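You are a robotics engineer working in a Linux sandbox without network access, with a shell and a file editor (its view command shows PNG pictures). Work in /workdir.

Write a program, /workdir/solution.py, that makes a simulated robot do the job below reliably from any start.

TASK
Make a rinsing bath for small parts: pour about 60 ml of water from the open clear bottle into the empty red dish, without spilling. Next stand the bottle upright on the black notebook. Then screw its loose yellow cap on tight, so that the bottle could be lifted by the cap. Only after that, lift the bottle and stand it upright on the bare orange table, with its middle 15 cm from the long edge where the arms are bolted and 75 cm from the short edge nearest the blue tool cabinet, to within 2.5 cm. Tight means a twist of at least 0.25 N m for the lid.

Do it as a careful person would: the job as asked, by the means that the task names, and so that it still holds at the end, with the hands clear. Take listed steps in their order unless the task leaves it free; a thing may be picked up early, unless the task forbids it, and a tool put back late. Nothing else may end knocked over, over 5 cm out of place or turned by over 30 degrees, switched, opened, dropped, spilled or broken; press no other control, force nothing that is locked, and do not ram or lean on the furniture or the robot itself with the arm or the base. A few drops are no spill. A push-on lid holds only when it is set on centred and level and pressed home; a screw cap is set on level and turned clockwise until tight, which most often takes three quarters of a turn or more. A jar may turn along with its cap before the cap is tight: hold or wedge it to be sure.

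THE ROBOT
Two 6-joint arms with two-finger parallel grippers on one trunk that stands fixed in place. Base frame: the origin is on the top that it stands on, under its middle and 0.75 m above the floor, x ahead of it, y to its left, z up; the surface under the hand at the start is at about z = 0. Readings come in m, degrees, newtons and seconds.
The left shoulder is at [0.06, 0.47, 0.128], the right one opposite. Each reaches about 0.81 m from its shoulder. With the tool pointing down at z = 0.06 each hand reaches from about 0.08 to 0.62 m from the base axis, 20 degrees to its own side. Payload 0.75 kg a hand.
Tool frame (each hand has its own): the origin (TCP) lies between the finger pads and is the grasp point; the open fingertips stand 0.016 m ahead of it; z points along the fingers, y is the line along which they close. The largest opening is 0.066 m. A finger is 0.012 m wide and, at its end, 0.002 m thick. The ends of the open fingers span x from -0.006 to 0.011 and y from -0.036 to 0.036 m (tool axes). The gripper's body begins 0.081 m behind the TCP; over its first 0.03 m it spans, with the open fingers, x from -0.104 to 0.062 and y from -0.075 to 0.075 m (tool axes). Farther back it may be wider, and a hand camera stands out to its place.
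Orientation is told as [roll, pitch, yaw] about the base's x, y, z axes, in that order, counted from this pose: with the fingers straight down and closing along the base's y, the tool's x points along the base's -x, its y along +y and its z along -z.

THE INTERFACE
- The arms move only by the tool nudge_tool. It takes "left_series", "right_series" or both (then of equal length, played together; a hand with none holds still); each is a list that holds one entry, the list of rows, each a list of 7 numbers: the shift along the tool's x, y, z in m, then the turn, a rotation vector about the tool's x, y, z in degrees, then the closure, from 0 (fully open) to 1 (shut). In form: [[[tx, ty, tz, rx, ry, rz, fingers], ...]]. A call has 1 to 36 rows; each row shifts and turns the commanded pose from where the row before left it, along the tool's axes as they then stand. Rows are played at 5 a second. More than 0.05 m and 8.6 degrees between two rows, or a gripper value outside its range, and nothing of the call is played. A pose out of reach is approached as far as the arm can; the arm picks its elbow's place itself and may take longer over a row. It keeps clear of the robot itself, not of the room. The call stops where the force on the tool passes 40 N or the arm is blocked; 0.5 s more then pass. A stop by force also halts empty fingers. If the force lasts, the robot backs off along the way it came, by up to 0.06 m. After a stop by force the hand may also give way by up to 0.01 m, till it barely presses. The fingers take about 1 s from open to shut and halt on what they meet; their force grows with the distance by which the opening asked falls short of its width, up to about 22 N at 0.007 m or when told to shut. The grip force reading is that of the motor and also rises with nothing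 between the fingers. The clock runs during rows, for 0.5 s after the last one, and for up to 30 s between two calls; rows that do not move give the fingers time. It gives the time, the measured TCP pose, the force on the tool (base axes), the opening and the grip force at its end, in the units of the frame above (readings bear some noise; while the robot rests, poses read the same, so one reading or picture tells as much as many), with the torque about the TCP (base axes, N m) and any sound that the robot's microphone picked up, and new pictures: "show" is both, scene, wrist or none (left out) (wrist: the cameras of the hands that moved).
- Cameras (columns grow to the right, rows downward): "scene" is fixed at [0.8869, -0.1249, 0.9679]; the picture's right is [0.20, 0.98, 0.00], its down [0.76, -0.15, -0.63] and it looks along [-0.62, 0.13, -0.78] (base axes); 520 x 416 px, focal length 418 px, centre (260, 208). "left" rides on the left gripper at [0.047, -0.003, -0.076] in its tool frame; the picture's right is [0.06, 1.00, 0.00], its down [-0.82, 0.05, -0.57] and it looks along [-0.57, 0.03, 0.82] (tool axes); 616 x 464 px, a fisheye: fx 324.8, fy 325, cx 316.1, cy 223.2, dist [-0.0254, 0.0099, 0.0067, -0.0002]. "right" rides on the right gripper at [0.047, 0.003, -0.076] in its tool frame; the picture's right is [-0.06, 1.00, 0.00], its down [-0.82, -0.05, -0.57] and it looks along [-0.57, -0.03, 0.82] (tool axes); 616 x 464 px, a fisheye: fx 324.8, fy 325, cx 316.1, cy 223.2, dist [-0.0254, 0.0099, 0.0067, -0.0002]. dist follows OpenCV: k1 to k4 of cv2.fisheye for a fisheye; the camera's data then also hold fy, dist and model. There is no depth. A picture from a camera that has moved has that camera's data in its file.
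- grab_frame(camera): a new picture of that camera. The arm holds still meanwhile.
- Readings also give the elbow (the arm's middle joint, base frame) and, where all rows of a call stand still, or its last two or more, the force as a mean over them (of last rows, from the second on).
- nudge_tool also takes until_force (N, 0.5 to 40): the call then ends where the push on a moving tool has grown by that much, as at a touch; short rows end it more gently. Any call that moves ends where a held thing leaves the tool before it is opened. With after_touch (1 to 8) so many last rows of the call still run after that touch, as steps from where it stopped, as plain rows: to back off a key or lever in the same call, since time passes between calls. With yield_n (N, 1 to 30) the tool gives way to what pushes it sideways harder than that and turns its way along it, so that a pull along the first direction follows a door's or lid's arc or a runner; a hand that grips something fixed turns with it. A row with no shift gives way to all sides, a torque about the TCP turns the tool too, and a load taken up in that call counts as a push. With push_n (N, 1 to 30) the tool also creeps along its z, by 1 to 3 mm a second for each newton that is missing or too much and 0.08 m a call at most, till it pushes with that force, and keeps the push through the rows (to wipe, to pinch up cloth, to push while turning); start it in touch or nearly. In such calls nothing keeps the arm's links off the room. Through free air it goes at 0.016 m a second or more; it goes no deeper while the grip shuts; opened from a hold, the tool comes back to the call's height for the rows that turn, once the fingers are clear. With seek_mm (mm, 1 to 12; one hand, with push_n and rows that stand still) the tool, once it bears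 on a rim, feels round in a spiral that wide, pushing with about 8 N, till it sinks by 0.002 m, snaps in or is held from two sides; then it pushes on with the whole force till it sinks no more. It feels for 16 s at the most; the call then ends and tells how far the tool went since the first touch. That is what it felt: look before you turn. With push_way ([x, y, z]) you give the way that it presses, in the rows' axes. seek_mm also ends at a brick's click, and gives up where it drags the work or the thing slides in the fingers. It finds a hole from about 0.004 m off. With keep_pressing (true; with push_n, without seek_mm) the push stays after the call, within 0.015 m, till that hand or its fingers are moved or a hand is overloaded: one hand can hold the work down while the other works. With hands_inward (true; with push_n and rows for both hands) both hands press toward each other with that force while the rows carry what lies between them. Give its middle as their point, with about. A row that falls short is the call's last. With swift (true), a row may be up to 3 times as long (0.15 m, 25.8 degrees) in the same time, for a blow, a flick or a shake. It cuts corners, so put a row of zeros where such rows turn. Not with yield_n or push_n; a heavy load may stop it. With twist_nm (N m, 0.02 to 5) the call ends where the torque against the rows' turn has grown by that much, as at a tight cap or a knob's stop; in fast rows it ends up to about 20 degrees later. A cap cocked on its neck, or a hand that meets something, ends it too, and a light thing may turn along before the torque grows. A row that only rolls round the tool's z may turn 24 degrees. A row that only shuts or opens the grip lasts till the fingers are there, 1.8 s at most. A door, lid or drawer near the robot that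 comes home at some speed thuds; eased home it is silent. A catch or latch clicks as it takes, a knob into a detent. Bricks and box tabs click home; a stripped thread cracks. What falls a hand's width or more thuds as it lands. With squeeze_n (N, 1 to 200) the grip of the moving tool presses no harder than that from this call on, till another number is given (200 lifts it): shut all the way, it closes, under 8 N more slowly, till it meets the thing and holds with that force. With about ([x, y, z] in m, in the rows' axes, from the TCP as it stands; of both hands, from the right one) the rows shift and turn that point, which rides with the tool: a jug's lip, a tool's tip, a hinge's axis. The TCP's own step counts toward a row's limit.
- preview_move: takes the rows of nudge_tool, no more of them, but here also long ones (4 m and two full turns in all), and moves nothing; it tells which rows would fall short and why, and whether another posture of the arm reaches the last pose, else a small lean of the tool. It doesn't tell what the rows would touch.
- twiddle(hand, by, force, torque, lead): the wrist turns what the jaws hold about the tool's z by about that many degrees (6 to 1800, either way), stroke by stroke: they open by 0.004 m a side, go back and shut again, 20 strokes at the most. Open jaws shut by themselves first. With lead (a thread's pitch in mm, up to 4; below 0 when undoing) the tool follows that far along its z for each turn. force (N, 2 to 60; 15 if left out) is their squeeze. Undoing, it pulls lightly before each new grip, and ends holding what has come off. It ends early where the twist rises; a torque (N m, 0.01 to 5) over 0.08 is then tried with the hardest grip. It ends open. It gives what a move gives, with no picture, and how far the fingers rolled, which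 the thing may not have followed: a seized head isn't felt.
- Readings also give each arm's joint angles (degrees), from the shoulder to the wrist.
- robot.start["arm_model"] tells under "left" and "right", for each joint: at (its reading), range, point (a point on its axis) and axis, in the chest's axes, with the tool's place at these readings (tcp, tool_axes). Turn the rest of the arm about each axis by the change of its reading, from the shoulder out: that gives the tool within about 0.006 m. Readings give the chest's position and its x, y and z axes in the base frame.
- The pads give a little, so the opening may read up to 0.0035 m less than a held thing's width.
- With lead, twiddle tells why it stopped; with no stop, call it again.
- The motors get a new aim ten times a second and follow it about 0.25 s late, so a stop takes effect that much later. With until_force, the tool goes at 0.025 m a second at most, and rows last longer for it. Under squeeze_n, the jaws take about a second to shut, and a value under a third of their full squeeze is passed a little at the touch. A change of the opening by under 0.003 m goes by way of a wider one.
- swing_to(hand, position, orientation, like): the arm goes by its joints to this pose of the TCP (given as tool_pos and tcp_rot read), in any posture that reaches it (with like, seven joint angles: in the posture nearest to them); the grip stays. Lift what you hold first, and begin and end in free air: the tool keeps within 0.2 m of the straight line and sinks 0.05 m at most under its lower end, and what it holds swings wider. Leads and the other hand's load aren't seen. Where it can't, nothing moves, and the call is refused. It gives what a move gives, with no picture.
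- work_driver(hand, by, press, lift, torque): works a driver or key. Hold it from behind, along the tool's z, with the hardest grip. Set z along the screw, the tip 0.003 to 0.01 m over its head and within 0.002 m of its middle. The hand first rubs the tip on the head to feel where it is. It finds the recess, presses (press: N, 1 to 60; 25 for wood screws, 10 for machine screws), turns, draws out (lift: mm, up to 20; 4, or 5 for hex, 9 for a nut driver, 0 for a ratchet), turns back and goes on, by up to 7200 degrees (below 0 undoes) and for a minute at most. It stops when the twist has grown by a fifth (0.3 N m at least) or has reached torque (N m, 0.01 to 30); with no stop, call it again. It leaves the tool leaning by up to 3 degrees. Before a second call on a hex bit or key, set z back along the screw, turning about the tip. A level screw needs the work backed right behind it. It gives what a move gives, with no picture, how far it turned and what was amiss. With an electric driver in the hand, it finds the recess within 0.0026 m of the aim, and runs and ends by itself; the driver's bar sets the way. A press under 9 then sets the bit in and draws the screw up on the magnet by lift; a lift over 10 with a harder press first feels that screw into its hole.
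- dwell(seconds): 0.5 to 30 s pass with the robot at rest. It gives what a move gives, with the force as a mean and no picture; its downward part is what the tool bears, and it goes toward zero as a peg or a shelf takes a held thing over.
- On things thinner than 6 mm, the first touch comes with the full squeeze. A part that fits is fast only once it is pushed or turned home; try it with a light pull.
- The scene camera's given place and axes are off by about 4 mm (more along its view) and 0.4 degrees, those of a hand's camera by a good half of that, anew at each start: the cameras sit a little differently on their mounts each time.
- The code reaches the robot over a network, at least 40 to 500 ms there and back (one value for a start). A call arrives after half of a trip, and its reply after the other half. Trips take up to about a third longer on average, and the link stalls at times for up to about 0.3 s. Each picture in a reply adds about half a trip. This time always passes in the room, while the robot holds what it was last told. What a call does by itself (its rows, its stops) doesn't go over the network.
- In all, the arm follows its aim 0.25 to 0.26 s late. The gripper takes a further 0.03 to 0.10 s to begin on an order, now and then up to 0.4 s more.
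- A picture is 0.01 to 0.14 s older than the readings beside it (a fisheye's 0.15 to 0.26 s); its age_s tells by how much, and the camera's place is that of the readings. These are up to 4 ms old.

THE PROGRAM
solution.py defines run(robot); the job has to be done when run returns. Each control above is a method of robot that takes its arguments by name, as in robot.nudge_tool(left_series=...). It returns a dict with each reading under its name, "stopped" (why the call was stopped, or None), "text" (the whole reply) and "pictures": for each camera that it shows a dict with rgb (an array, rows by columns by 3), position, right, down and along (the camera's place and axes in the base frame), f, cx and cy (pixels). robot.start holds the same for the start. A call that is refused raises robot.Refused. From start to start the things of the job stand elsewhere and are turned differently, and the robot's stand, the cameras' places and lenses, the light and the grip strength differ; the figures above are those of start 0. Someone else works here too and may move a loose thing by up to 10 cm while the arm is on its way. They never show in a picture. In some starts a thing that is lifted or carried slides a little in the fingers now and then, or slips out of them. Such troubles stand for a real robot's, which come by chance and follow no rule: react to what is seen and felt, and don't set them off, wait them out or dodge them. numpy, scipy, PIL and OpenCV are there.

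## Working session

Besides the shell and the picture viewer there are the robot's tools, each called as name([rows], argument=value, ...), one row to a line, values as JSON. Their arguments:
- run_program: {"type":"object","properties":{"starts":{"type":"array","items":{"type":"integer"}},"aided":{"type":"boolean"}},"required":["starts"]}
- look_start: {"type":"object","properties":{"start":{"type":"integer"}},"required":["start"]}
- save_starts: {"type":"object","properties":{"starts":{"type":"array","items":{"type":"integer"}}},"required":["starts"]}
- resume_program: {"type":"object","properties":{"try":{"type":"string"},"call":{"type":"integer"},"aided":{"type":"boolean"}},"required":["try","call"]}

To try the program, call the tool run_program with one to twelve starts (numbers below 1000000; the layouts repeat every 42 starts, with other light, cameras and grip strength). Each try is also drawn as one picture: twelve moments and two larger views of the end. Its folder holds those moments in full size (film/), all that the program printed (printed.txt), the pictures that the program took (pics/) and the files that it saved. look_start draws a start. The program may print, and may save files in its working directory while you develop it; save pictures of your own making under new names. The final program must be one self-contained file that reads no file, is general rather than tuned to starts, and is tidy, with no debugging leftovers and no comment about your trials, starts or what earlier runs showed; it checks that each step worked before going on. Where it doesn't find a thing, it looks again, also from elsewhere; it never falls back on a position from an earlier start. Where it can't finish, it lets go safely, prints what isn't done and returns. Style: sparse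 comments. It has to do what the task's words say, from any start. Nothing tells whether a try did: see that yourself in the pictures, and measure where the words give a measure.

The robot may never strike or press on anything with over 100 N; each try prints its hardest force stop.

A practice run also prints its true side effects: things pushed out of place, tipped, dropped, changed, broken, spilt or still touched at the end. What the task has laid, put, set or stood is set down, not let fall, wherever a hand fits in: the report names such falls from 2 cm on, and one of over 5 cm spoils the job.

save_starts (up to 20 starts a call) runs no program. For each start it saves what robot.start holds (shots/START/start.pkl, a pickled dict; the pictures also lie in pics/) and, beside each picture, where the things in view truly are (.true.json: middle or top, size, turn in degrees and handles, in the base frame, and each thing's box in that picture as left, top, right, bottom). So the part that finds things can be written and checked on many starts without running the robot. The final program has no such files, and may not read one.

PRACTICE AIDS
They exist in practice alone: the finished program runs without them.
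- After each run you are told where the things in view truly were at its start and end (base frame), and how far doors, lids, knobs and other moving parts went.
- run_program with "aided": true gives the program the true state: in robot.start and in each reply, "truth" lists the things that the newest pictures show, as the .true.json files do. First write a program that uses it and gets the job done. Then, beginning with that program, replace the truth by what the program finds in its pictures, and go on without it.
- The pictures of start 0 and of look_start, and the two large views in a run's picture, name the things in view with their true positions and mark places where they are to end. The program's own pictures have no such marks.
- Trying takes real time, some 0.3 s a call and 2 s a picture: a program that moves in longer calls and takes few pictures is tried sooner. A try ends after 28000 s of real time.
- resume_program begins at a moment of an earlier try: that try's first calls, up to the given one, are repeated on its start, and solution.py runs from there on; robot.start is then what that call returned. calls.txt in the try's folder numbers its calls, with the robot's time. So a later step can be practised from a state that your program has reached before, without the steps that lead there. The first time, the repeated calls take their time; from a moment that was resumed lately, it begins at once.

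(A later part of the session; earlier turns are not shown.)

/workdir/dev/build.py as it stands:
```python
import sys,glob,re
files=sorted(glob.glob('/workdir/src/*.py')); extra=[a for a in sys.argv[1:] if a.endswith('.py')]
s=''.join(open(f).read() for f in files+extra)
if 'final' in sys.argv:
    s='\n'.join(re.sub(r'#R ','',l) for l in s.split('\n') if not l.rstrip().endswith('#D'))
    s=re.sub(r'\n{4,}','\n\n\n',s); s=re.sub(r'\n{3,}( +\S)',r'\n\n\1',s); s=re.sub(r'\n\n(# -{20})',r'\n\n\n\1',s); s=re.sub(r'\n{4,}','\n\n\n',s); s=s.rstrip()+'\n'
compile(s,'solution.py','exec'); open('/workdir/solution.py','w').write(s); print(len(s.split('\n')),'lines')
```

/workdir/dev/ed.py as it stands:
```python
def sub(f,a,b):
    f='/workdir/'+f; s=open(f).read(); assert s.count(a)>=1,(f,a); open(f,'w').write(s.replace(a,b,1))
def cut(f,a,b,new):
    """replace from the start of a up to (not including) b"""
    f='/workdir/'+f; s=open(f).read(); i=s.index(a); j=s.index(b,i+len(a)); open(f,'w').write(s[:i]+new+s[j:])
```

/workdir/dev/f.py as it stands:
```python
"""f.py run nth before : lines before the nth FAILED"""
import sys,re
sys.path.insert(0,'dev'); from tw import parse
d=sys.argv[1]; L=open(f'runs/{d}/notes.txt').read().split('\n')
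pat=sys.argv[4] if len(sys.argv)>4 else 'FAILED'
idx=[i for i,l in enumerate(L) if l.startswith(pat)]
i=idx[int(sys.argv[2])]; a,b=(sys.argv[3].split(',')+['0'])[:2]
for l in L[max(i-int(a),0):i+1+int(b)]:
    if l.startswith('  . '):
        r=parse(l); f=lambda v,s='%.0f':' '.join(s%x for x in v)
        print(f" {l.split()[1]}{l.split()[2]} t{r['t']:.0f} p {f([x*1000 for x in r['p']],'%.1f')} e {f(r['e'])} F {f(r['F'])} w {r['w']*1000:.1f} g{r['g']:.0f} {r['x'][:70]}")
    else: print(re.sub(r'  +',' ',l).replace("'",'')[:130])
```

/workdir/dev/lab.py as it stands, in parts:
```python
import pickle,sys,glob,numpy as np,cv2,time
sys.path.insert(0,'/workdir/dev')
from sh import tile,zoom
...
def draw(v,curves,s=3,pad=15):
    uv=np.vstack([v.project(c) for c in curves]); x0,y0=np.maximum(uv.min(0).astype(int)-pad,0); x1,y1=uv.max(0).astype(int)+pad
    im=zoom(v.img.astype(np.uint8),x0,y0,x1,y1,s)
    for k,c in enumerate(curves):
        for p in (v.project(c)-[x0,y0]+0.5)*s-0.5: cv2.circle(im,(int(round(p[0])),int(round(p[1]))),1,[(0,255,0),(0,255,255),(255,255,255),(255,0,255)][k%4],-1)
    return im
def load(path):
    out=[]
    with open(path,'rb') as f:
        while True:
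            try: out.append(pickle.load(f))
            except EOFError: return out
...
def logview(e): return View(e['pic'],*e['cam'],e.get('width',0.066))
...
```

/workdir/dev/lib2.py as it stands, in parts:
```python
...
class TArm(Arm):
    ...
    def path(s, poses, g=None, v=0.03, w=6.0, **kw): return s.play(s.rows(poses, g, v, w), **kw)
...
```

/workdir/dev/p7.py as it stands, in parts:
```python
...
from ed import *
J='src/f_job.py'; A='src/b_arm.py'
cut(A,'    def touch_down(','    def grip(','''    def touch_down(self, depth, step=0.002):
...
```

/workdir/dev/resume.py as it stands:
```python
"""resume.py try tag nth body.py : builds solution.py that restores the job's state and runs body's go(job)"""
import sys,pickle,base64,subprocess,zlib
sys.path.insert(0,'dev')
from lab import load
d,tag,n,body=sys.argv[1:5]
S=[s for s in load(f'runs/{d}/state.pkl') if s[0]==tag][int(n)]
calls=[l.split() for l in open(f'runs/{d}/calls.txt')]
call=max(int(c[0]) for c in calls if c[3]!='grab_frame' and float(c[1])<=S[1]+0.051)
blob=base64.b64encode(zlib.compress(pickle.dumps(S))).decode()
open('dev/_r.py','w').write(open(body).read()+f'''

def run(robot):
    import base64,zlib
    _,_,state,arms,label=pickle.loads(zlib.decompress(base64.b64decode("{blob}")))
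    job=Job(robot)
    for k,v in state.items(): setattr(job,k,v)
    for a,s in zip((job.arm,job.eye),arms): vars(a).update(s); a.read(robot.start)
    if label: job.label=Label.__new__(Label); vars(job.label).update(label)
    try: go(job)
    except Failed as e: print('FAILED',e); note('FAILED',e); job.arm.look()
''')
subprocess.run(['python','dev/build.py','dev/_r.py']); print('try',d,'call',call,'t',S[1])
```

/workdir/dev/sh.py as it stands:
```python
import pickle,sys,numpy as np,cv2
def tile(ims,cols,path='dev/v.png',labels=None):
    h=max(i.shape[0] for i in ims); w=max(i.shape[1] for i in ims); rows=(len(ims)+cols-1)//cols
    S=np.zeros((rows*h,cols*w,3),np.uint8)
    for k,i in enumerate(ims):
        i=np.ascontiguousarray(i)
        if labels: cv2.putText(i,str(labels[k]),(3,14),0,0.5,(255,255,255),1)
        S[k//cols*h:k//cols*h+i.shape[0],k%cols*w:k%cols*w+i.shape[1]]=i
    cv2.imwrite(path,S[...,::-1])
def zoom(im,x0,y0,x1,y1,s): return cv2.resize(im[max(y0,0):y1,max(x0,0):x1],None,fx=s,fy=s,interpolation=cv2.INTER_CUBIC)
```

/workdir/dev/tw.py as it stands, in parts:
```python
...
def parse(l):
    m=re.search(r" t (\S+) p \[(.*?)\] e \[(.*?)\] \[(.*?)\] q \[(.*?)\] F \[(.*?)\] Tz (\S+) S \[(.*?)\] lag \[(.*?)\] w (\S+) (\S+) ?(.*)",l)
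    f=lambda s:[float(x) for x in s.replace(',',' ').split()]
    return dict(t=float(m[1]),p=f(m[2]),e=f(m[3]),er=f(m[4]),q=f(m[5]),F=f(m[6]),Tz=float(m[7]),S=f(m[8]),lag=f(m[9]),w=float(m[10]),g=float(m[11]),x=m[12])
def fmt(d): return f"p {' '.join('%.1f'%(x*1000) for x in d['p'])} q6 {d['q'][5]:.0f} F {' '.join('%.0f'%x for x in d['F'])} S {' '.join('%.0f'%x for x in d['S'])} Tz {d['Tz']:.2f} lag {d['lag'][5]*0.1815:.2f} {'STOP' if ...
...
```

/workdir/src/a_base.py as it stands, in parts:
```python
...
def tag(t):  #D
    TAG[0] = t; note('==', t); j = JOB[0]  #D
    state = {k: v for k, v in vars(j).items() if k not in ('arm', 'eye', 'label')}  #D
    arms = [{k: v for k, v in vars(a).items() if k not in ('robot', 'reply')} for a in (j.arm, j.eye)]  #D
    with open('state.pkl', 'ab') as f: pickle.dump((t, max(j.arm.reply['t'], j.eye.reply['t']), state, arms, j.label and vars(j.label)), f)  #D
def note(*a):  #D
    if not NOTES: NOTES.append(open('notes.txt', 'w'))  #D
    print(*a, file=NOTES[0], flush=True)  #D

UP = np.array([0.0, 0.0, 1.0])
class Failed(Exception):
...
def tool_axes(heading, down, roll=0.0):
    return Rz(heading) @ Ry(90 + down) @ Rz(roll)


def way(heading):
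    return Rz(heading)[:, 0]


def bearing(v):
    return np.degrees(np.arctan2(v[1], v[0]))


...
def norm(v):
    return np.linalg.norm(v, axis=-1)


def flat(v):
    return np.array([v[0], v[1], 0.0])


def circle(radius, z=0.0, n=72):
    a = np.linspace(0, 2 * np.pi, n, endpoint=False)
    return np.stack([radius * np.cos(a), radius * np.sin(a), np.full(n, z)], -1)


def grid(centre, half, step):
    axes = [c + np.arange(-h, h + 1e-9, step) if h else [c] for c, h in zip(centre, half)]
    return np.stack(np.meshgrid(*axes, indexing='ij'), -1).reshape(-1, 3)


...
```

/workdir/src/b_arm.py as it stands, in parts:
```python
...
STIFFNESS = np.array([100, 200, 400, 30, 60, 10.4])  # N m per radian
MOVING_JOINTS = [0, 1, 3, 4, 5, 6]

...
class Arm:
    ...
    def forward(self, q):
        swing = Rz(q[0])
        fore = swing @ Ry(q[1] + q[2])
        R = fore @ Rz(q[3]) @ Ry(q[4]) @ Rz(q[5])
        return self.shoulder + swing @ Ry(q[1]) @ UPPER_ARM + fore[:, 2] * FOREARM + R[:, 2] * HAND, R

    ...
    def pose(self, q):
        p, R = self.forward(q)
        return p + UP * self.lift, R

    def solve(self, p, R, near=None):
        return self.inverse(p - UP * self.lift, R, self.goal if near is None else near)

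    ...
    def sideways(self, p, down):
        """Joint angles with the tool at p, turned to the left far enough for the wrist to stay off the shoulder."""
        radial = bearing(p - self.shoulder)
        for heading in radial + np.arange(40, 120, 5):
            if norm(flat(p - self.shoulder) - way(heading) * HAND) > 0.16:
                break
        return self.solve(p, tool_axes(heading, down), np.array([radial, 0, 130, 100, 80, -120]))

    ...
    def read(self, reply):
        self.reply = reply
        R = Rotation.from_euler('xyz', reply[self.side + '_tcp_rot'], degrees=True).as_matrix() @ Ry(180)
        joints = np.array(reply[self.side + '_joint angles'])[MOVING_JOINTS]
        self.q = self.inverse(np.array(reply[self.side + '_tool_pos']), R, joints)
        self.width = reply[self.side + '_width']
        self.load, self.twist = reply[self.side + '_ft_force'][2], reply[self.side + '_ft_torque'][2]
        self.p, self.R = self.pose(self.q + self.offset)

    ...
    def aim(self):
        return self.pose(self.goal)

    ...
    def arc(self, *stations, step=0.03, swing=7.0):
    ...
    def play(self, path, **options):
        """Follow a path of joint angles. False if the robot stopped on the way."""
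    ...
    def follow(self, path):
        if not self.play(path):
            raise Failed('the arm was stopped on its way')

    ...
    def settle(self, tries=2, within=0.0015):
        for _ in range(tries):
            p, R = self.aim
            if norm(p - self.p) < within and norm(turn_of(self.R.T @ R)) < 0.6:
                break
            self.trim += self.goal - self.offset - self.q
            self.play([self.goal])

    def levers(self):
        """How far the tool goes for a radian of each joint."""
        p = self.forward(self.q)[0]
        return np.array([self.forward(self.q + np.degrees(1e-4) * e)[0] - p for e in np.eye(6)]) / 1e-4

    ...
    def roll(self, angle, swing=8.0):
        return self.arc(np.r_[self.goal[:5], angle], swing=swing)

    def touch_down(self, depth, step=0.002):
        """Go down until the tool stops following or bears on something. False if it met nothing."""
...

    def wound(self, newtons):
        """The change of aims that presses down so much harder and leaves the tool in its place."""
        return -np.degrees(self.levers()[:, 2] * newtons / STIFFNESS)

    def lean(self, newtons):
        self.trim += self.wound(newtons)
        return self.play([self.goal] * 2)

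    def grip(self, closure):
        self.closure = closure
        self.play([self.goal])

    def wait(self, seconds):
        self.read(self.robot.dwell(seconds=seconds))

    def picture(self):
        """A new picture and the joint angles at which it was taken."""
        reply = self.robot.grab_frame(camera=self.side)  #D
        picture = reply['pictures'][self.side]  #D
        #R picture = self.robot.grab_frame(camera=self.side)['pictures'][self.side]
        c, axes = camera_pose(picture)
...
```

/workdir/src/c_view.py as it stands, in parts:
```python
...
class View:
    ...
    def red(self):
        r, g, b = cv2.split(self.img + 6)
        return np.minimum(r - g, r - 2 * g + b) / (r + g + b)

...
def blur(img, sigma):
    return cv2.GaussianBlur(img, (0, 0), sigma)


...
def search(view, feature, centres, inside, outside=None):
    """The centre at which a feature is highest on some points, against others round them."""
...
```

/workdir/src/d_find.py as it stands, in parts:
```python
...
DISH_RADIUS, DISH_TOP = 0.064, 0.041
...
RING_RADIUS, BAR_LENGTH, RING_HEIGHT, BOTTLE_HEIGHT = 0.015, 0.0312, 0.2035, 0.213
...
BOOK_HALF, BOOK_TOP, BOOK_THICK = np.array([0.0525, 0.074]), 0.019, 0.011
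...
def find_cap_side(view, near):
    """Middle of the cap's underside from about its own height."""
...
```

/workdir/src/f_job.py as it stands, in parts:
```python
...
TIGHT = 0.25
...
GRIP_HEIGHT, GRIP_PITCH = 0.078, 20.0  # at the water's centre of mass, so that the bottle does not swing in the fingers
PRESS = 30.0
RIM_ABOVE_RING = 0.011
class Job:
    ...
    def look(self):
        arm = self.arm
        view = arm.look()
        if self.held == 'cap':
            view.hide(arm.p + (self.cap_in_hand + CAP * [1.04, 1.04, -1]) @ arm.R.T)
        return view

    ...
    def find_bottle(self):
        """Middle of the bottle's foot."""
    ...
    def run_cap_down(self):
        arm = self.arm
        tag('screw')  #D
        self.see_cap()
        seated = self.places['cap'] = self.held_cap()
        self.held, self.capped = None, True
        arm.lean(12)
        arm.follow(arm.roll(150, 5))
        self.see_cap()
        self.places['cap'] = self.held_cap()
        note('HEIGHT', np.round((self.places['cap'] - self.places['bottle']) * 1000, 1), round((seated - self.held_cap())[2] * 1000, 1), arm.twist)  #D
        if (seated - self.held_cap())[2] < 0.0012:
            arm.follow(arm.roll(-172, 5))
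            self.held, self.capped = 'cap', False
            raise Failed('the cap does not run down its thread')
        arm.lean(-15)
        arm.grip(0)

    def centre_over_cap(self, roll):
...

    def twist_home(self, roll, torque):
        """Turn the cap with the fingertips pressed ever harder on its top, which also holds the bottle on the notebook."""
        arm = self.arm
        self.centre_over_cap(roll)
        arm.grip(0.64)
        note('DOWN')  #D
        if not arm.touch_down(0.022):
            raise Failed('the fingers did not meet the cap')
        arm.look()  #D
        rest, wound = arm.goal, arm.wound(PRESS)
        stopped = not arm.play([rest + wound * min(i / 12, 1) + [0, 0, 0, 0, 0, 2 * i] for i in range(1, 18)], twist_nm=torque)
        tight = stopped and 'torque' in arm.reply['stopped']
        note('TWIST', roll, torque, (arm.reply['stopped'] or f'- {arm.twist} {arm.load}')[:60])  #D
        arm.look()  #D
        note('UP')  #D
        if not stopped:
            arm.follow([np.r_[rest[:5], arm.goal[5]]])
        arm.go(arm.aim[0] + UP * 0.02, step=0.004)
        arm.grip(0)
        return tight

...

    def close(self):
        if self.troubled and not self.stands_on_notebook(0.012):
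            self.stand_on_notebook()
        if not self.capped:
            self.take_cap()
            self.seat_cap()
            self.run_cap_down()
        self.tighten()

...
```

```bash
cd /workdir; cat > dev/x19.py <<'E'
def show(arm, what):
    d = arm.reply; F, T = np.array(d['right_ft_force']), np.array(d['right_ft_torque'])
    note('X', what, 'q6 %.1f' % arm.q[5], 'Tz %.3f' % (T @ arm.forward(arm.q)[1][:, 2]), 'lag %.3f' % ((arm.sent - arm.q)[5] * 0.1815), 'F', F, (d['stopped'] or '')[:50])
def go(job):
    arm = job.arm
    foot = job.find_bottle()
    grasp = arm.sideways(foot + UP * 0.207, 10)
    R = arm.pose(grasp)[1]
    heading = bearing(R[:, 2])
    arm.follow(arm.arc(arm.solve(foot - way(heading) * 0.1 + UP * 0.29, tool_axes(heading, 30), grasp)))
    for back in (0.08, 0.03):
        arm.go(foot - way(heading) * back + UP * (RING_HEIGHT + 0.006 - R[2] @ arm.mount[0]), R, 0.015)
        arm.settle()
        neck = find_cap_side(arm.look(), foot + UP * RING_HEIGHT)
        if neck is not None: foot = foot + flat(neck - foot); top = neck
    arm.go(top + UP * 0.008, step=0.006); arm.settle(3)
    q0 = arm.goal[5]
    for a in (10, 20, 10, 0, -10, -20, -10, 0): arm.follow(arm.roll(q0 + a, 2)); show(arm, 'free')
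    arm.look()
    arm.grip(1); arm.look()
    arm.go(arm.aim[0] + UP * 0.05, step=0.004); arm.look()
    for k in range(2):
        for a in (-6, 0, 6, 12, 18, 24, 30, 36, 42, 36, 30, 24, 18, 12, 6, 0):
            arm.follow(arm.roll(q0 + a, 1.4)); show(arm, 'step')
        arm.look()
    for thr in (0.03, 0.08, 0.14, 0.2, 0.25):
        arm.follow(arm.roll(q0 - 3, 2)); arm.follow(arm.roll(q0, 2)); arm.wait(2); show(arm, 'base')
        rest = arm.goal
        arm.play([rest + [0, 0, 0, 0, 0, 1.25 * i] for i in range(1, 37)], twist_nm=thr); show(arm, 'trig %.2f' % thr)
    arm.follow(arm.roll(q0, 2)); arm.look()
    arm.touch_down(0.08); arm.grip(0)
E
python dev/resume.py 033_start9 tighten 0 dev/x19.py
```

```text
1352 lines
try 033_start9 call 299 t 414.0
```

resume_program(try="033_start9", call=299, aided=true)

```text
start 9: the program ran to its end; ended at 618 s after 87 calls; force stops 0; side effects: none; picture: runs/035_start9/film.png
truly, at the start (base frame, m): water bottle middle [0.128, -0.079, 0.107], turned 120.0 degrees; red parts dish middle [0.23, -0.358, 0.023], turned -90.0 degrees; notebook middle [0.424, -0.33, 0.013], turned -43.0 degrees; table front strip top [0.04, 0.15, 0.0], turned -90.0 degrees; front port wheel middle [0.455, 0.376, 0.144], turned to -0.0 degrees (shut 0.0, open 360.0); rear port wheel middle [0.404, -0.09, 0.178], turned to -0.0 degrees (shut 0.0, open 360.0); mouse cord middle [0.387, 0.45, 0.006]; mouse scroll wheel middle [0.365, 0.244, 0.025], turned to 0.0 degrees (shut 0.0, open 360.0); small cutting mat middle [0.49, -0.276, 0.005], turned -89.0 degrees; lid middle [0.08, -0.3, 0.007], turned -90.0 degrees; pendant reverse key middle [0.306, 0.741, 0.033], slid to -0.0 (shut 0.0, open 0.002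); computer mouse middle [0.357, 0.213, 0.019], turned -106.0 degrees; pendant power knob middle [0.259, 0.764, 0.037], turned to 0.0 degrees (shut 0.0, open 90.0); pendant spin key middle [0.302, 0.77, 0.033], slid to -0.0 (shut 0.0, open 0.002); deck screw middle [0.609, -0.012, 0.347], turned -90.0 degrees; radio pendant middle [0.327, 0.774, 0.015], turned -82.0 degrees
truly, at the end (base frame, m): water bottle middle [0.461, -0.327, 0.125], turned -7.0 degrees; red parts dish middle [0.23, -0.357, 0.023], turned -90.0 degrees; notebook middle [0.424, -0.33, 0.013], turned -43.0 degrees; table front strip top [0.04, 0.15, 0.0], turned -90.0 degrees; lid middle [0.461, -0.327, 0.229], turned 52.0 degrees; rear port wheel middle [0.404, -0.09, 0.178], turned to -0.0 degrees (shut 0.0, open 360.0); front port wheel middle [0.455, 0.376, 0.144], turned to -0.0 degrees (shut 0.0, open 360.0); small cutting mat middle [0.49, -0.276, 0.005], turned -89.0 degrees; large cutting mat middle [0.625, -0.259, 0.002], turned -89.0 degrees; mouse cord middle [0.387, 0.45, 0.006]; red wire spool middle [0.617, -0.097, 0.046], turned -90.0 degrees; deck screw middle [0.61, -0.012, 0.347], turned -90.0 degrees; short cross screwdriver middle [0.696, -0.527, 0.017], turned -3.0 degrees; mouse scroll wheel middle [0.365, 0.244, 0.025], turned to 0.0 degrees (shut 0.0, open 360.0); medium flat screwdriver middle [0.709, -0.557, 0.017], turned -3.0 degrees; green wire spool middle [0.572, 0.375, 0.056], turned -90.0 degrees
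truly, parts that move: front port wheel turns from 0 (shut) to 360 (open) degrees: -0 at the start, -0 to -0 on the way, -0 at the end; rear port wheel turns from 0 (shut) to 360 (open) degrees: -0 at the start, -0 to -0 on the way, -0 at the end; mouse scroll wheel turns from 0 (shut) to 360 (open) degrees: 0 at the start, 0 to 0 on the way, 0 at the end; pendant reverse key slides from 0 (shut) to 2 (open) mm: -0 at the start, -0 to -0 on the way, -0 at the end; pendant power knob turns from 0 (shut) to 90 (open) degrees: 0 at the start, 0 to 0 on the way, 0 at the end; pendant spin key slides from 0 (shut) to 2 (open) mm: -0 at the start, -0 to -0 on the way, -0 at the end
```

```bash
cd /workdir; grep -E "^X|  pic|FAILED" runs/035_start9/notes.txt | sed -E 's/ +/ /g; s/\[ /[/g; s/ \]/]/g' | cut -c1-130
```

```text
 pic 0 right ('bottle', [0.439, -0.333, 0.125], -5.0, 0) ('lid', [0.439, -0.333, 0.229], 54.0, 0)
 pic 1 right ('bottle', [0.439, -0.333, 0.125], -5.0, 0) ('lid', [0.439, -0.333, 0.229], 54.0, 0)
 pic 2 right ('bottle', [0.439, -0.333, 0.125], -5.0, 0) ('lid', [0.439, -0.333, 0.229], 54.0, 0)
X free q6 -113.2 Tz -0.054 lag 0.073 F [2.6 0. 3.2] 
X free q6 -103.1 Tz -0.012 lag 0.066 F [-1.1 -1.3 1.4] 
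X free q6 -113.0 Tz -0.050 lag 0.043 F [-1.3 -0.7 4.] 
X free q6 -122.8 Tz -0.055 lag 0.012 F [2.5 -0.7 2.5] 
X free q6 -132.3 Tz -0.074 lag -0.076 F [-2.1 0.8 1.2] 
X free q6 -143.1 Tz -0.025 lag 0.057 F [1. -0.9 2.8] 
X free q6 -133.4 Tz -0.003 lag 0.121 F [-4.4 2.1 0.8] 
X free q6 -123.6 Tz -0.116 lag 0.150 F [-2.2 0.4 2.6] 
 pic 3 right ('bottle', [0.439, -0.333, 0.125], -5.0, 0) ('lid', [0.439, -0.333, 0.229], 54.0, 0)
 pic 4 right ('bottle', [0.439, -0.333, 0.126], -5.0, 0) ('lid', [0.44, -0.334, 0.229], 54.0, 0)
 pic 5 right ('bottle', [0.438, -0.333, 0.16], -5.0, 2) ('lid', [0.442, -0.334, 0.264], 54.0, 2)
X step q6 -128.7 Tz 0.102 lag -0.013 F [7.2 -2.1 -8.1] 
X step q6 -122.9 Tz 0.147 lag 0.032 F [3.3 0.5 -10.4] 
X step q6 -117.3 Tz 0.084 lag 0.102 F [4.1 0. -7.7] 
X step q6 -111.5 Tz 0.048 lag 0.131 F [3.2 1.2 -8.7] 
X step q6 -105.5 Tz -0.051 lag 0.132 F [2.2 -0.6 -8.4] 
X step q6 -99.8 Tz -0.054 lag 0.195 F [5.7 -1.5 -7.9] 
X step q6 -93.7 Tz -0.135 lag 0.179 F [4.7 -2.1 -7.3] 
X step q6 -88.1 Tz -0.183 lag 0.242 F [8.8 -2.8 -6.6] 
X step q6 -82.3 Tz -0.260 lag 0.276 F [4.2 -0.5 -8.] 
X step q6 -88.0 Tz -0.189 lag 0.222 F [7.5 -0.3 -4.2] 
X step q6 -93.9 Tz -0.199 lag 0.216 F [5.7 0.2 -3.9] 
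X step q6 -99.7 Tz -0.143 lag 0.179 F [5.5 0.1 -5.] 
X step q6 -105.5 Tz -0.083 lag 0.128 F [5.2 0.6 -4.4] 
X step q6 -111.1 Tz -0.040 lag 0.063 F [4.9 -0.1 -6.4] 
X step q6 -116.6 Tz 0.124 lag -0.019 F [5.4 -0.9 -5.7] 
X step q6 -122.8 Tz 0.124 lag 0.006 F [8. -2.4 -4.2] 
 pic 6 right ('bottle', [0.456, -0.344, 0.167], -3.0, 10) ('lid', [0.442, -0.334, 0.269], 56.0, 10)
X step q6 -128.3 Tz 0.207 lag -0.080 F [6.1 -1.4 -4.8] 
X step q6 -123.1 Tz 0.018 lag 0.062 F [4.9 -1.9 -4.5] 
X step q6 -117.2 Tz -0.054 lag 0.084 F [5.1 -3.5 -5.] 
X step q6 -111.5 Tz 0.006 lag 0.144 F [0. -0.2 -6.] 
X step q6 -105.7 Tz -0.088 lag 0.174 F [-1.6 0.3 -6.9] 
X step q6 -100.0 Tz -0.123 lag 0.220 F [3.4 -1.7 -5.2] 
X step q6 -94.1 Tz -0.167 lag 0.244 F [7.1 -0.7 -3.9] 
X step q6 -88.1 Tz -0.203 lag 0.248 F [1.1 0.6 -6.7] 
X step q6 -82.2 Tz -0.257 lag 0.261 F [2.7 -2.8 -5.2] 
X step q6 -87.7 Tz -0.226 lag 0.178 F [4.4 -0.7 -2.5] 
X step q6 -93.5 Tz -0.005 lag 0.135 F [3.4 -2.7 -3.5] 
X step q6 -99.7 Tz -0.154 lag 0.174 F [4.9 -1.2 -2.] 
X step q6 -104.7 Tz 0.016 lag -0.010 F [1.4 -1.5 -6.5] 
X step q6 -110.7 Tz 0.038 lag -0.006 F [4.8 -3.1 -3.6] 
X step q6 -116.3 Tz 0.149 lag -0.073 F [5. 0. -4.8] 
X step q6 -122.2 Tz 0.144 lag -0.096 F [2.6 -0.7 -4.5] 
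 pic 7 right ('bottle', [0.455, -0.344, 0.169], -3.0, 10) ('lid', [0.441, -0.334, 0.271], 56.0, 10)
X base q6 -123.3 Tz 0.004 lag 0.103 F [2.8 -0.7 -3.] 
X trig 0.03 q6 -90.8 Tz -0.081 lag 0.000 F [-1.9 0.1 -1.9] stopped in row 29 (right hand): the torque grew by
X base q6 -122.3 Tz 0.127 lag -0.098 F [-2.3 1.1 -2.] 
X trig 0.08 q6 -86.7 Tz -0.093 lag 0.000 F [-2.5 0.2 -3.3] stopped in row 32 (right hand): the torque grew by
X base q6 -121.9 Tz 0.078 lag -0.169 F [-0.3 0.5 -1.] 
X trig 0.14 q6 -78.9 Tz -0.350 lag 0.199 F [0. 0.8 -2.] 
X base q6 -121.9 Tz 0.119 lag -0.172 F [-2. -0.4 -4.1] 
X trig 0.20 q6 -78.7 Tz -0.372 lag 0.162 F [0.1 -0.5 -0.9] 
X base q6 -122.2 Tz 0.138 lag -0.118 F [-0.7 -0.7 -3.5] 
X trig 0.25 q6 -78.3 Tz -0.319 lag 0.081 F [-2. 0.6 -3.9] 
 pic 8 right ('bottle', [0.452, -0.345, 0.163], -3.0, 9) ('lid', [0.439, -0.334, 0.265], 55.0, 9)
```

```bash
cd /workdir; ls dev | tr '\n' ' '; cat dev/exp17.py 2>/dev/null | head -40; ls runs | tr '\n' ' '
```

```text
_r.py a1.py a2.py a3.py a4.py a5.py build.py cam.py crop.py d1.py d2.py d3.py d4.py d5.py d6.py dry.py e1.py e2.py e3.py e4.py e5.py e6.py e7.py e8.py e9.py ed.py exp1.py exp10.py exp11.py exp12.py exp13.py exp14.py exp15.py exp16.py exp17.py exp18.py exp19.py exp2.py exp3.py exp4.py exp5.py exp6.py exp7.py exp8.py exp9.py f.py f_job_v1.txt feas.py g1.py gt.pkl gt.py gt2.py gt3.py gt4.pkl gt4.py gt5.py h1.py h2.py j1.py k0.py lab.py lib0.py lib1.py lib2.py n.sh notes.sh p1.py p2.py p3.py p4.py p5.py p6.py p7.py pics.py prof.py reach.py resume.py sh.py sheet.py sheet0.png sheet1.png sheet2.png sheet3.png src_v2 t1.py t2.py t3.py tab.py torque.py tw.py tw2.py v.png v0.py v2.png x0.py x18.py x19.py 

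def tighten(self):
    tag('tighten')
    arm = self.arm
    for start in (-170, -125, -80):
        arm.trim[:] = 0
        self.centre_over_cap(start)
        arm.grip(0.65)
        for angle in (3, 6, 9):
            arm.follow(arm.roll(start + angle, 3))
        note('DOWN')
        arm.touch_down(0.018)
        arm.look()
        trim = arm.trim.copy()
        free = True
        for push in (20, 25, 29, 32, 35):
            note('PUSH', push)
            free = arm.lean(push - arm.spring()[2]) and arm.play(arm.roll(arm.goal[5] + 7, 3))
            if not free: break
            arm.wait(0.5); arm.say('  .', 'w')
            arm.look()
        note('UP')
        if free: arm.trim = trim
        arm.go(arm.aim[0] + UP * 0.015, step=0.004)
        arm.grip(0.25)
        arm.look()
    self.twist = 0
Job.tighten = tighten
002_start1 005_start0 006_start0 006_start42 006_start84 007_start16 007_start2 007_start38 008_start0 009_start0 010_start0 011_start0 012_start0 013_start0 014_start0 015_start0 016_start0 017_start0 018_start0 019_start0 020_start0 021_start1 021_start13 021_start20 021_start28 021_start33 021_start37 021_start4 021_start7 022_start0 022_start13 022_start5 023_start0 023_start5 024_start0 024_start1 024_start7 025_start0 025_start13 025_start5 025_start7 026_start7 027_start0 027_start13 027_start5 027_start7 028_start13 029_start13 030_start0 030_start13 030_start3 030_start6 031_start3 032_start0 033_start10 033_start11 033_start12 033_start3 033_start8 033_start9 034_start9 035_start9 tmp 
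```

```bash
cd /workdir; python dev/tw.py 032_start0 | cut -c1-140 | head -40;  python dev/tw.py 031_start3 | cut -c1-140 | head -30
```

```text
----- 032_start0
    p 469.2 -316.3 257.2 q6 -20 F 13 5 5 S 0 0 0 Tz 0.02 lag -0.06  idle
    p 468.5 -316.4 252.7 q6 -20 F 18 8 11 S 0 0 0 Tz 0.04 lag -0.04  | b 476 -318 55 0 rel 37
    p 466.4 -316.4 252.3 q6 5 F -6 -4 -3 S 0 0 0 Tz 0.00 lag 1.70 STOP
TWIST -20 0.28 stopped in row 14 (right hand): the force on the tool passed
    p 466.4 -316.4 252.3 q6 5 F -6 -4 -3 S 0 0 0 Tz 0.00 lag 1.70 STOP | b 475 -317 46 0 rel 29
    p 468.3 -315.7 259.5 q6 -19 F 13 5 4 S 0 0 0 Tz -0.01 lag 0.07  idle
    p 468.5 -315.5 252.5 q6 -19 F 17 7 11 S 0 0 0 Tz -0.03 lag 0.07  | b 475 -317 46 0 rel 29
TWIST -20 0.3 - 0.32 32.1
    p 465.5 -316.6 251.3 q6 14 F 4 -1 32 S 0 0 0 Tz 0.32 lag 0.32  | b 472 -316 21 0 rel 27
    p 464.8 -315.2 260.3 q6 -64 F 15 7 7 S 0 0 0 Tz -0.03 lag 0.05  idle
    p 465.4 -315.8 252.6 q6 -64 F 19 7 10 S 0 0 0 Tz -0.06 lag 0.05  | b 472 -316 20 0 rel 27
TWIST -65 0.3 - 0.33 26.3
    p 462.4 -316.8 251.5 q6 -31 F 1 -1 26 S 0 0 0 Tz 0.33 lag 0.31  | b 47 -315 -5 0 rel 28
    p 461.3 -314.3 258.3 q6 26 F 19 7 8 S 0 0 0 Tz -0.03 lag 0.11  idle
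    p 461.2 -314.6 252.7 q6 26 F 17 7 12 S 0 0 0 Tz 0.00 lag 0.12  | b 47 -315 -5 0 rel 27
TWIST 25 0.3 - 0.27 29.4
    p 458.2 -316.6 251.3 q6 59 F -1 -2 29 S 0 0 0 Tz 0.27 lag 0.32  | b 465 -316 -29 0 rel 27
    p 455.5 -315.5 261.0 q6 -108 F -3 -2 -8 S 0 0 0 Tz 0.06 lag 0.09  idle
    p 455.3 -316.0 252.5 q6 -108 F 15 6 14 S 0 0 0 Tz -0.02 lag 0.08  | b 465 -316 -30 0 rel 28
    p 453.7 -319.8 252.2 q6 -80 F 0 -0 3 S 0 0 0 Tz -0.01 lag 1.03 STOP
TWIST -110 0.3 stopped in row 17 (right hand): the force on the tool passed
    p 453.7 -319.8 252.2 q6 -80 F 0 -0 3 S 0 0 0 Tz -0.01 lag 1.03 STOP | b 462 -318 -44 0 rel 26
----- 031_start3
    p 403.8 -329.1 262.1 q6 -168 F 6 2 -1 S -9 -3 -17 Tz 0.02 lag -0.03  idle
    p 404.3 -328.3 256.8 q6 -167 F 13 5 12 S 15 7 9 Tz 0.01 lag -0.05  | b 399 -327 90 0 rel -61
    p 403.9 -328.9 256.6 q6 -164 F -2 -1 1 S 2 -6 21 Tz -0.08 lag 2.51 STOP
    p 403.9 -328.9 256.6 q6 -164 F -2 -1 1 S 2 -6 21 Tz -0.08 lag 2.51 STOP | b 399 -328 90 0 rel -64
    p 404.1 -329.1 256.5 q6 -162 F -1 -1 2 S 1 -7 27 Tz -0.06 lag 2.60 STOP
    p 404.1 -329.1 256.5 q6 -162 F -1 -1 2 S 1 -7 27 Tz -0.06 lag 2.60 STOP | b 399 -328 90 0 rel -67
    p 404.5 -329.1 256.3 q6 -157 F -3 -1 2 S 5 -4 31 Tz -0.03 lag 2.24 STOP
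    p 404.5 -329.1 256.3 q6 -157 F -3 -1 2 S 5 -4 31 Tz -0.03 lag 2.24 STOP | b 399 -328 87 0 rel -68
    p 404.9 -329.3 256.1 q6 -142 F 4 1 28 S 0 -1 23 Tz 0.26 lag 0.28  | b 399 -328 78 0 rel -68
    p 405.2 -331.1 256.2 q6 -125 F 3 -2 31 S 1 -1 28 Tz 0.27 lag 0.27  | b 398 -329 71 0 rel -68
    p 405.4 -332.7 256.1 q6 -108 F -5 -4 31 S 2 -2 37 Tz 0.32 lag 0.30  | b 397 -328 66 0 rel -70
    p 405.8 -333.3 256.9 q6 -107 F -1 -1 1 S 6 -9 41 Tz 0.00 lag 3.22 STOP
    p 405.8 -333.3 256.9 q6 -107 F -1 -1 1 S 6 -9 41 Tz 0.00 lag 3.22 STOP | b 397 -329 65 0 rel -69
    p 406.2 -333.3 256.7 q6 -107 F -2 -1 2 S 5 2 43 Tz -0.01 lag 0.04 STOP
    p 406.4 -335.2 256.4 q6 -91 F -1 -3 26 S 9 3 32 Tz 0.19 lag 0.17  | b 396 -328 64 0 rel -70
```

```bash
cd /workdir; for s in 3 9 10 11; do grep -A12 "^== screw" runs/033_start$s/notes.txt | grep -E "^  \. |HEIGHT" | python -c "
import sys; sys.path.insert(0,'dev')
from tw import parse,fmt
for l in sys.stdin: print(fmt(parse(l)) if l.startswith('  . ') else l.strip())"; echo; done
```

```text
p 414.2 -344.1 251.1 q6 -166 F 1 0 13 S 0 0 0 Tz -0.01 lag -0.00 
p 414.6 -346.1 249.6 q6 13 F 6 1 16 S 0 0 0 Tz 0.04 lag 0.15 
p 413.2 -343.5 248.6 q6 147 F -2 -0 6 S 0 0 0 Tz 0.11 lag 0.24 
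HEIGHT [-1.1  3.6  5.9] 5.1 0.11
p 413.3 -343.7 248.7 q6 147 F 3 1 -2 S 0 0 0 Tz 0.05 lag 0.15 
p 413.3 -343.7 248.7 q6 147 F -2 -1 -0 S 0 0 0 Tz -0.01 lag 0.15 

p 439.6 -345.2 247.1 q6 -164 F 10 4 34 S 0 0 0 Tz 0.03 lag 0.03 
p 439.6 -345.0 245.3 q6 14 F -6 -1 16 S 0 0 0 Tz 0.05 lag 0.17 
p 439.4 -344.8 244.0 q6 148 F -2 -1 21 S 0 0 0 Tz 0.31 lag 0.25 
HEIGHT [0.8 1.4 1.8] 4.6 0.31
p 439.5 -344.7 244.3 q6 149 F 7 2 14 S 0 0 0 Tz 0.17 lag 0.12 
p 439.2 -344.2 243.6 q6 150 F 2 1 6 S 0 0 0 Tz 0.03 lag 0.05 

p 405.3 -310.5 251.7 q6 -156 F 9 4 24 S 0 0 0 Tz 0.02 lag -0.11 
p 405.4 -311.8 249.8 q6 21 F -3 -2 10 S 0 0 0 Tz 0.09 lag -0.08 
p 405.3 -311.8 248.4 q6 149 F 4 2 16 S 0 0 0 Tz 0.18 lag 0.01 
HEIGHT [-0.   0.8  7.2] 4.2 0.18
p 405.6 -311.4 248.5 q6 150 F 7 3 5 S 0 0 0 Tz 0.08 lag -0.12 
p 405.8 -311.1 248.7 q6 150 F 9 4 6 S 0 0 0 Tz -0.01 lag -0.14 

p 441.8 -253.7 249.4 q6 -164 F 5 3 18 S 0 0 0 Tz -0.02 lag 0.05 
p 441.7 -254.1 247.4 q6 14 F -5 -3 7 S 0 0 0 Tz 0.04 lag 0.17 
p 441.1 -253.7 246.6 q6 149 F 3 2 12 S 0 0 0 Tz 0.18 lag 0.25 
HEIGHT [-1.7  1.1  5.9] 5.1 0.18
p 441.2 -253.6 246.5 q6 149 F 7 3 3 S 0 0 0 Tz 0.06 lag 0.12 
p 441.2 -253.6 246.6 q6 149 F -0 0 0 S 0 0 0 Tz 0.01 lag 0.10 
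```

```bash
cd /workdir; cat > /tmp/e.py <<'E'
import sys; sys.path.insert(0,'/workdir/dev')
from ed import *
sub('src/b_arm.py',"""        self.load, self.twist = reply[self.side + '_ft_force'][2], reply[self.side + '_ft_torque'][2]
""","""        self.force = np.array(reply.get(self.side + '_mean force', reply[self.side + '_ft_force']))
        self.load, self.twist = self.force[2], reply[self.side + '_ft_torque'][2]
""")
cut('src/b_arm.py',"    def wound(self","    def grip(",'''    def lean(self, newtons):
        """Wind up the joints so that the tool presses down so much harder and stays in its place."""
        self.trim -= np.degrees(self.levers()[:, 2] * newtons / STIFFNESS)
        return self.play([self.goal] * 4)

    def press(self, newtons):
        """Lean on what the tool touches until it bears about so much. False if the robot stopped."""
        for _ in range(6):
            short = min(newtons, np.sqrt(max(GENTLE ** 2 - norm(self.force[:2]) ** 2, 0))) - self.load
            if -4 < short < 2 and self.load > newtons - 2:
                break
            if not self.lean(np.clip(short, -10, 10)):
                return False
        return True

''')
sub('src/b_arm.py',"MOVING_JOINTS = [","GENTLE = 36.0  # N, safely under the force at which the robot stops\nMOVING_JOINTS = [")
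cut('src/f_job.py',"    def twist_home(self","    def close(self",'''    def twist_home(self, roll):
        """Turn the cap with the fingertips pressed on its top, which also holds the bottle on the notebook. Gives the twist."""
        arm, twists = self.arm, []
        self.centre_over_cap(roll)
        arm.grip(0.64)
        note('DOWN')  #D
        if not arm.touch_down(0.022):
            raise Failed('the fingers did not meet the cap')
        arm.look()  #D
        trim = arm.trim.copy()
        for angle in (12, 7, 7, 7):
            if not (arm.press(PRESS) and arm.play(arm.roll(arm.goal[5] + angle, 3))):
                break
            twists.append(arm.twist)
        else:
            arm.trim = trim
        note('TWIST', roll, twists, (arm.reply['stopped'] or '')[:60])  #D
        arm.look()  #D
        note('UP')  #D
        arm.go(arm.aim[0] + UP * 0.02, step=0.004)
        arm.grip(0)
        return max(np.convolve(twists + [0], [0.5, 0.5]))

    def tighten(self):
        tag('tighten')  #D
        for roll, margin in zip((-18, 20, -55, -18, 60, -100), np.linspace(0.07, 0.04, 6)):
            twist = self.twist_home(roll)
            self.twist = (roll, twist)  #D
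            if twist > TIGHT + margin:
                self.places['cap'][2] = BOOK_TOP + RING_HEIGHT
                return
        raise Failed('the cap is not tight')

''')
sub('src/f_job.py',"PRESS = 30.0","PRESS = 33.0")
sub('src/f_job.py',"        arm.lean(12)\n","        arm.press(20)\n")
sub('src/f_job.py',"        arm.lean(-15)\n","        arm.lean(-arm.load)\n")
E
python /tmp/e.py; python dev/f.py 033_start8 0 25,0 | cut -c1-150; python dev/pics.py 033_start8 -t pour --side left -s 0.7 -c 3 -i=0,1,2,3,4,5
```

```text
TILT 81.0
 4r t163 p 270.9 -507.2 105.3 e 2 -1 0 F -2 2 -12 w 59.0 g24 
 pic 24 left (bottle, [0.266, -0.471, 0.113], 15.0, 74) (lid, [0.08, -0.3, 0.007], -90.0, 0)
 dish search [ 0.2214 -0.3369 0.0494] 0.27
 dish [ 0.2277 -0.36 0.043 -2.685 3.979 0. ] 1.0 1.0
 water [-24.24] [0.58]
VOLUME 0.0
 pic 25 right (bottle, [0.266, -0.471, 0.113], 15.0, 74) (lid, [0.08, -0.3, 0.007], -90.0, 0)
 hold 0.74 height 79.0 depth -1.0 pitch 19.0
 6r t172 p 274.3 -507.7 100.6 e -1 -0 -3 F 12 -1 -2 w 59.0 g24 
TILT 82.5
 4r t178 p 271.5 -507.2 104.1 e 2 -1 -1 F -3 1 -10 w 59.0 g23 
 pic 26 left (bottle, [0.266, -0.471, 0.111], 16.0, 76) (lid, [0.08, -0.3, 0.007], -90.0, 0)
 dish search [ 0.2214 -0.3369 0.0494] 0.26
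 dish [ 0.2279 -0.3602 0.0429 -3.1283 3.7281 0. ] 1.0 1.0
 water [-29.29] [8.77]
VOLUME 18.1
 pic 27 right (bottle, [0.266, -0.471, 0.111], 16.0, 76) (lid, [0.08, -0.3, 0.007], -90.0, 0)
 hold 0.73 height 79.0 depth -1.0 pitch 19.0
 6r t188 p 275.3 -507.6 100.6 e -2 -0 -3 F 10 -0 -1 w 59.0 g24 
TILT 84.0
 4r t194 p 271.9 -507.3 103.1 e 1 -1 -3 F -5 0 -9 w 59.0 g23 
 pic 28 left (bottle, [0.267, -0.471, 0.109], 16.0, 77) (lid, [0.08, -0.3, 0.007], -90.0, 0)
 dish search [ 0.2214 -0.3369 0.0494] 0.26
 dish [ 0.2179 -0.3432 0.0483 -3.8971 -0.2592 0. ] 1.0 0.62
FAILED the dish is not to be seen from the left hand
```

View /workdir/dev/v.png

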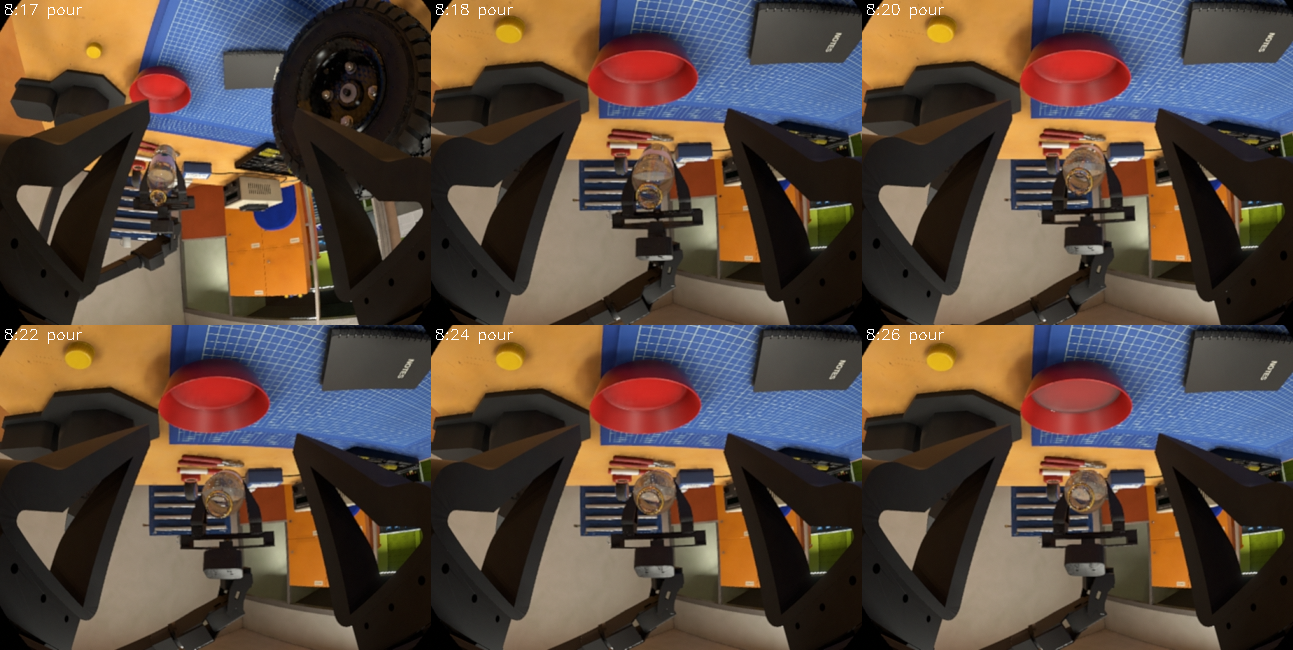

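```bash
cd /workdir; grep -B4 "^FAILED" runs/033_start8/notes.txt | grep -E "pic|dish" | cut -c1-120; cat > dev/a6.py <<'E'
from lab import *
L=load('runs/033_start8/log.pkl'); ims=[]
for i,e in enumerate(L):
    if e['side']=='left' and i>=26 and e['tag']=='pour':
        v=logview(e); near=np.array([0.2279,-0.36,0.043])
        centres = grid(near, [0.06,0.06,0.03], 0.006)
        inside = np.vstack([circle(0.055, n=16), circle(0.03, n=6)])
        c1, score = search(v, blur(np.clip(v.red(), 0, 0.3), 2), centres, inside, circle(0.078, 0.004, 16))
        c2, _ = search(v, blur(v.img[..., 0] - v.img[..., 1], 1.5), grid(c1, [0.03, 0.03, 0.03], 0.003), circle(DISH_RADIUS - 0.004, n=24), circle(DISH_RADIUS + 0.005, n=24))
        print(i,c1,c2,v.c)
        ims.append(draw(v,[c1+circle(0.064),c2+circle(0.064)],2))
tile(ims[:6],3)
E
cd /workdir && python dev/a6.py
```

```text
  pic 28 left ('bottle', [0.267, -0.471, 0.109], 16.0, 77) ('lid', [0.08, -0.3, 0.007], -90.0, 0)
    dish search [ 0.2214 -0.3369  0.0494] 0.26
    dish [ 0.2179 -0.3432  0.0483 -3.8971 -0.2592  0.    ] 1.0 0.62
FAILED the dish is not to be seen from the left hand
  pic 47 left ('bottle', [0.265, -0.473, 0.117], 12.0, 72) ('lid', [0.08, -0.3, 0.007], -90.0, 0)
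    dish search [ 0.2214 -0.3362  0.0488] 0.26
    dish [ 0.2166 -0.3417  0.0487 -4.0858 -0.6386  0.    ] 1.0 0.61
FAILED the dish is not to be seen from the left hand
  pic 62 left ('bottle', [0.266, -0.474, 0.128], 9.0, 66) ('lid', [0.08, -0.3, 0.007], -90.0, 0)
    dish search [ 0.2235 -0.3407  0.0485] 0.26
    dish [ 0.2217 -0.3507  0.0478 -4.0726  0.6772  0.    ] 1.0 0.6
FAILED the dish is not to be seen from the left hand
  pic 79 left ('bottle', [0.265, -0.471, 0.117], 11.0, 71) ('lid', [0.08, -0.3, 0.007], -90.0, 0)
    dish search [ 0.2221 -0.3361  0.0489] 0.26
    dish [ 0.2186 -0.3445  0.0481 -4.0307 -0.1713  0.    ] 1.0 0.62
FAILED the dish is not to be seen from the left hand
26 [ 0.2219 -0.336   0.049 ] [ 0.2249 -0.354   0.046 ] [ 0.1753 -0.1319  0.1668]
28 [ 0.2219 -0.336   0.049 ] [ 0.2129 -0.333   0.055 ] [ 0.1752 -0.1319  0.1658]
42 [ 0.2159 -0.342   0.061 ] [ 0.2189 -0.36    0.055 ] [0.1601 0.0029 0.3284]
43 [ 0.2219 -0.336   0.049 ] [ 0.2159 -0.342   0.052 ] [ 0.1745 -0.1288  0.1698]
45 [ 0.2219 -0.336   0.049 ] [ 0.2159 -0.342   0.052 ] [ 0.1736 -0.1302  0.1682]
47 [ 0.2219 -0.336   0.049 ] [ 0.2129 -0.333   0.055 ] [ 0.173  -0.1299  0.1658]
61 [ 0.2159 -0.342   0.061 ] [ 0.2189 -0.36    0.055 ] [0.1595 0.0036 0.3283]
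62 [ 0.2219 -0.342   0.049 ] [ 0.2129 -0.333   0.058 ] [ 0.1742 -0.13    0.1692]
76 [ 0.2159 -0.342   0.061 ] [ 0.2189 -0.36    0.055 ] [0.1605 0.0042 0.3276]
77 [ 0.2219 -0.336   0.049 ] [ 0.2129 -0.33    0.058 ] [ 0.1752 -0.1265  0.1692]
79 [ 0.2219 -0.336   0.049 ] [ 0.2249 -0.354   0.046 ] [ 0.1742 -0.1281  0.1688]
```

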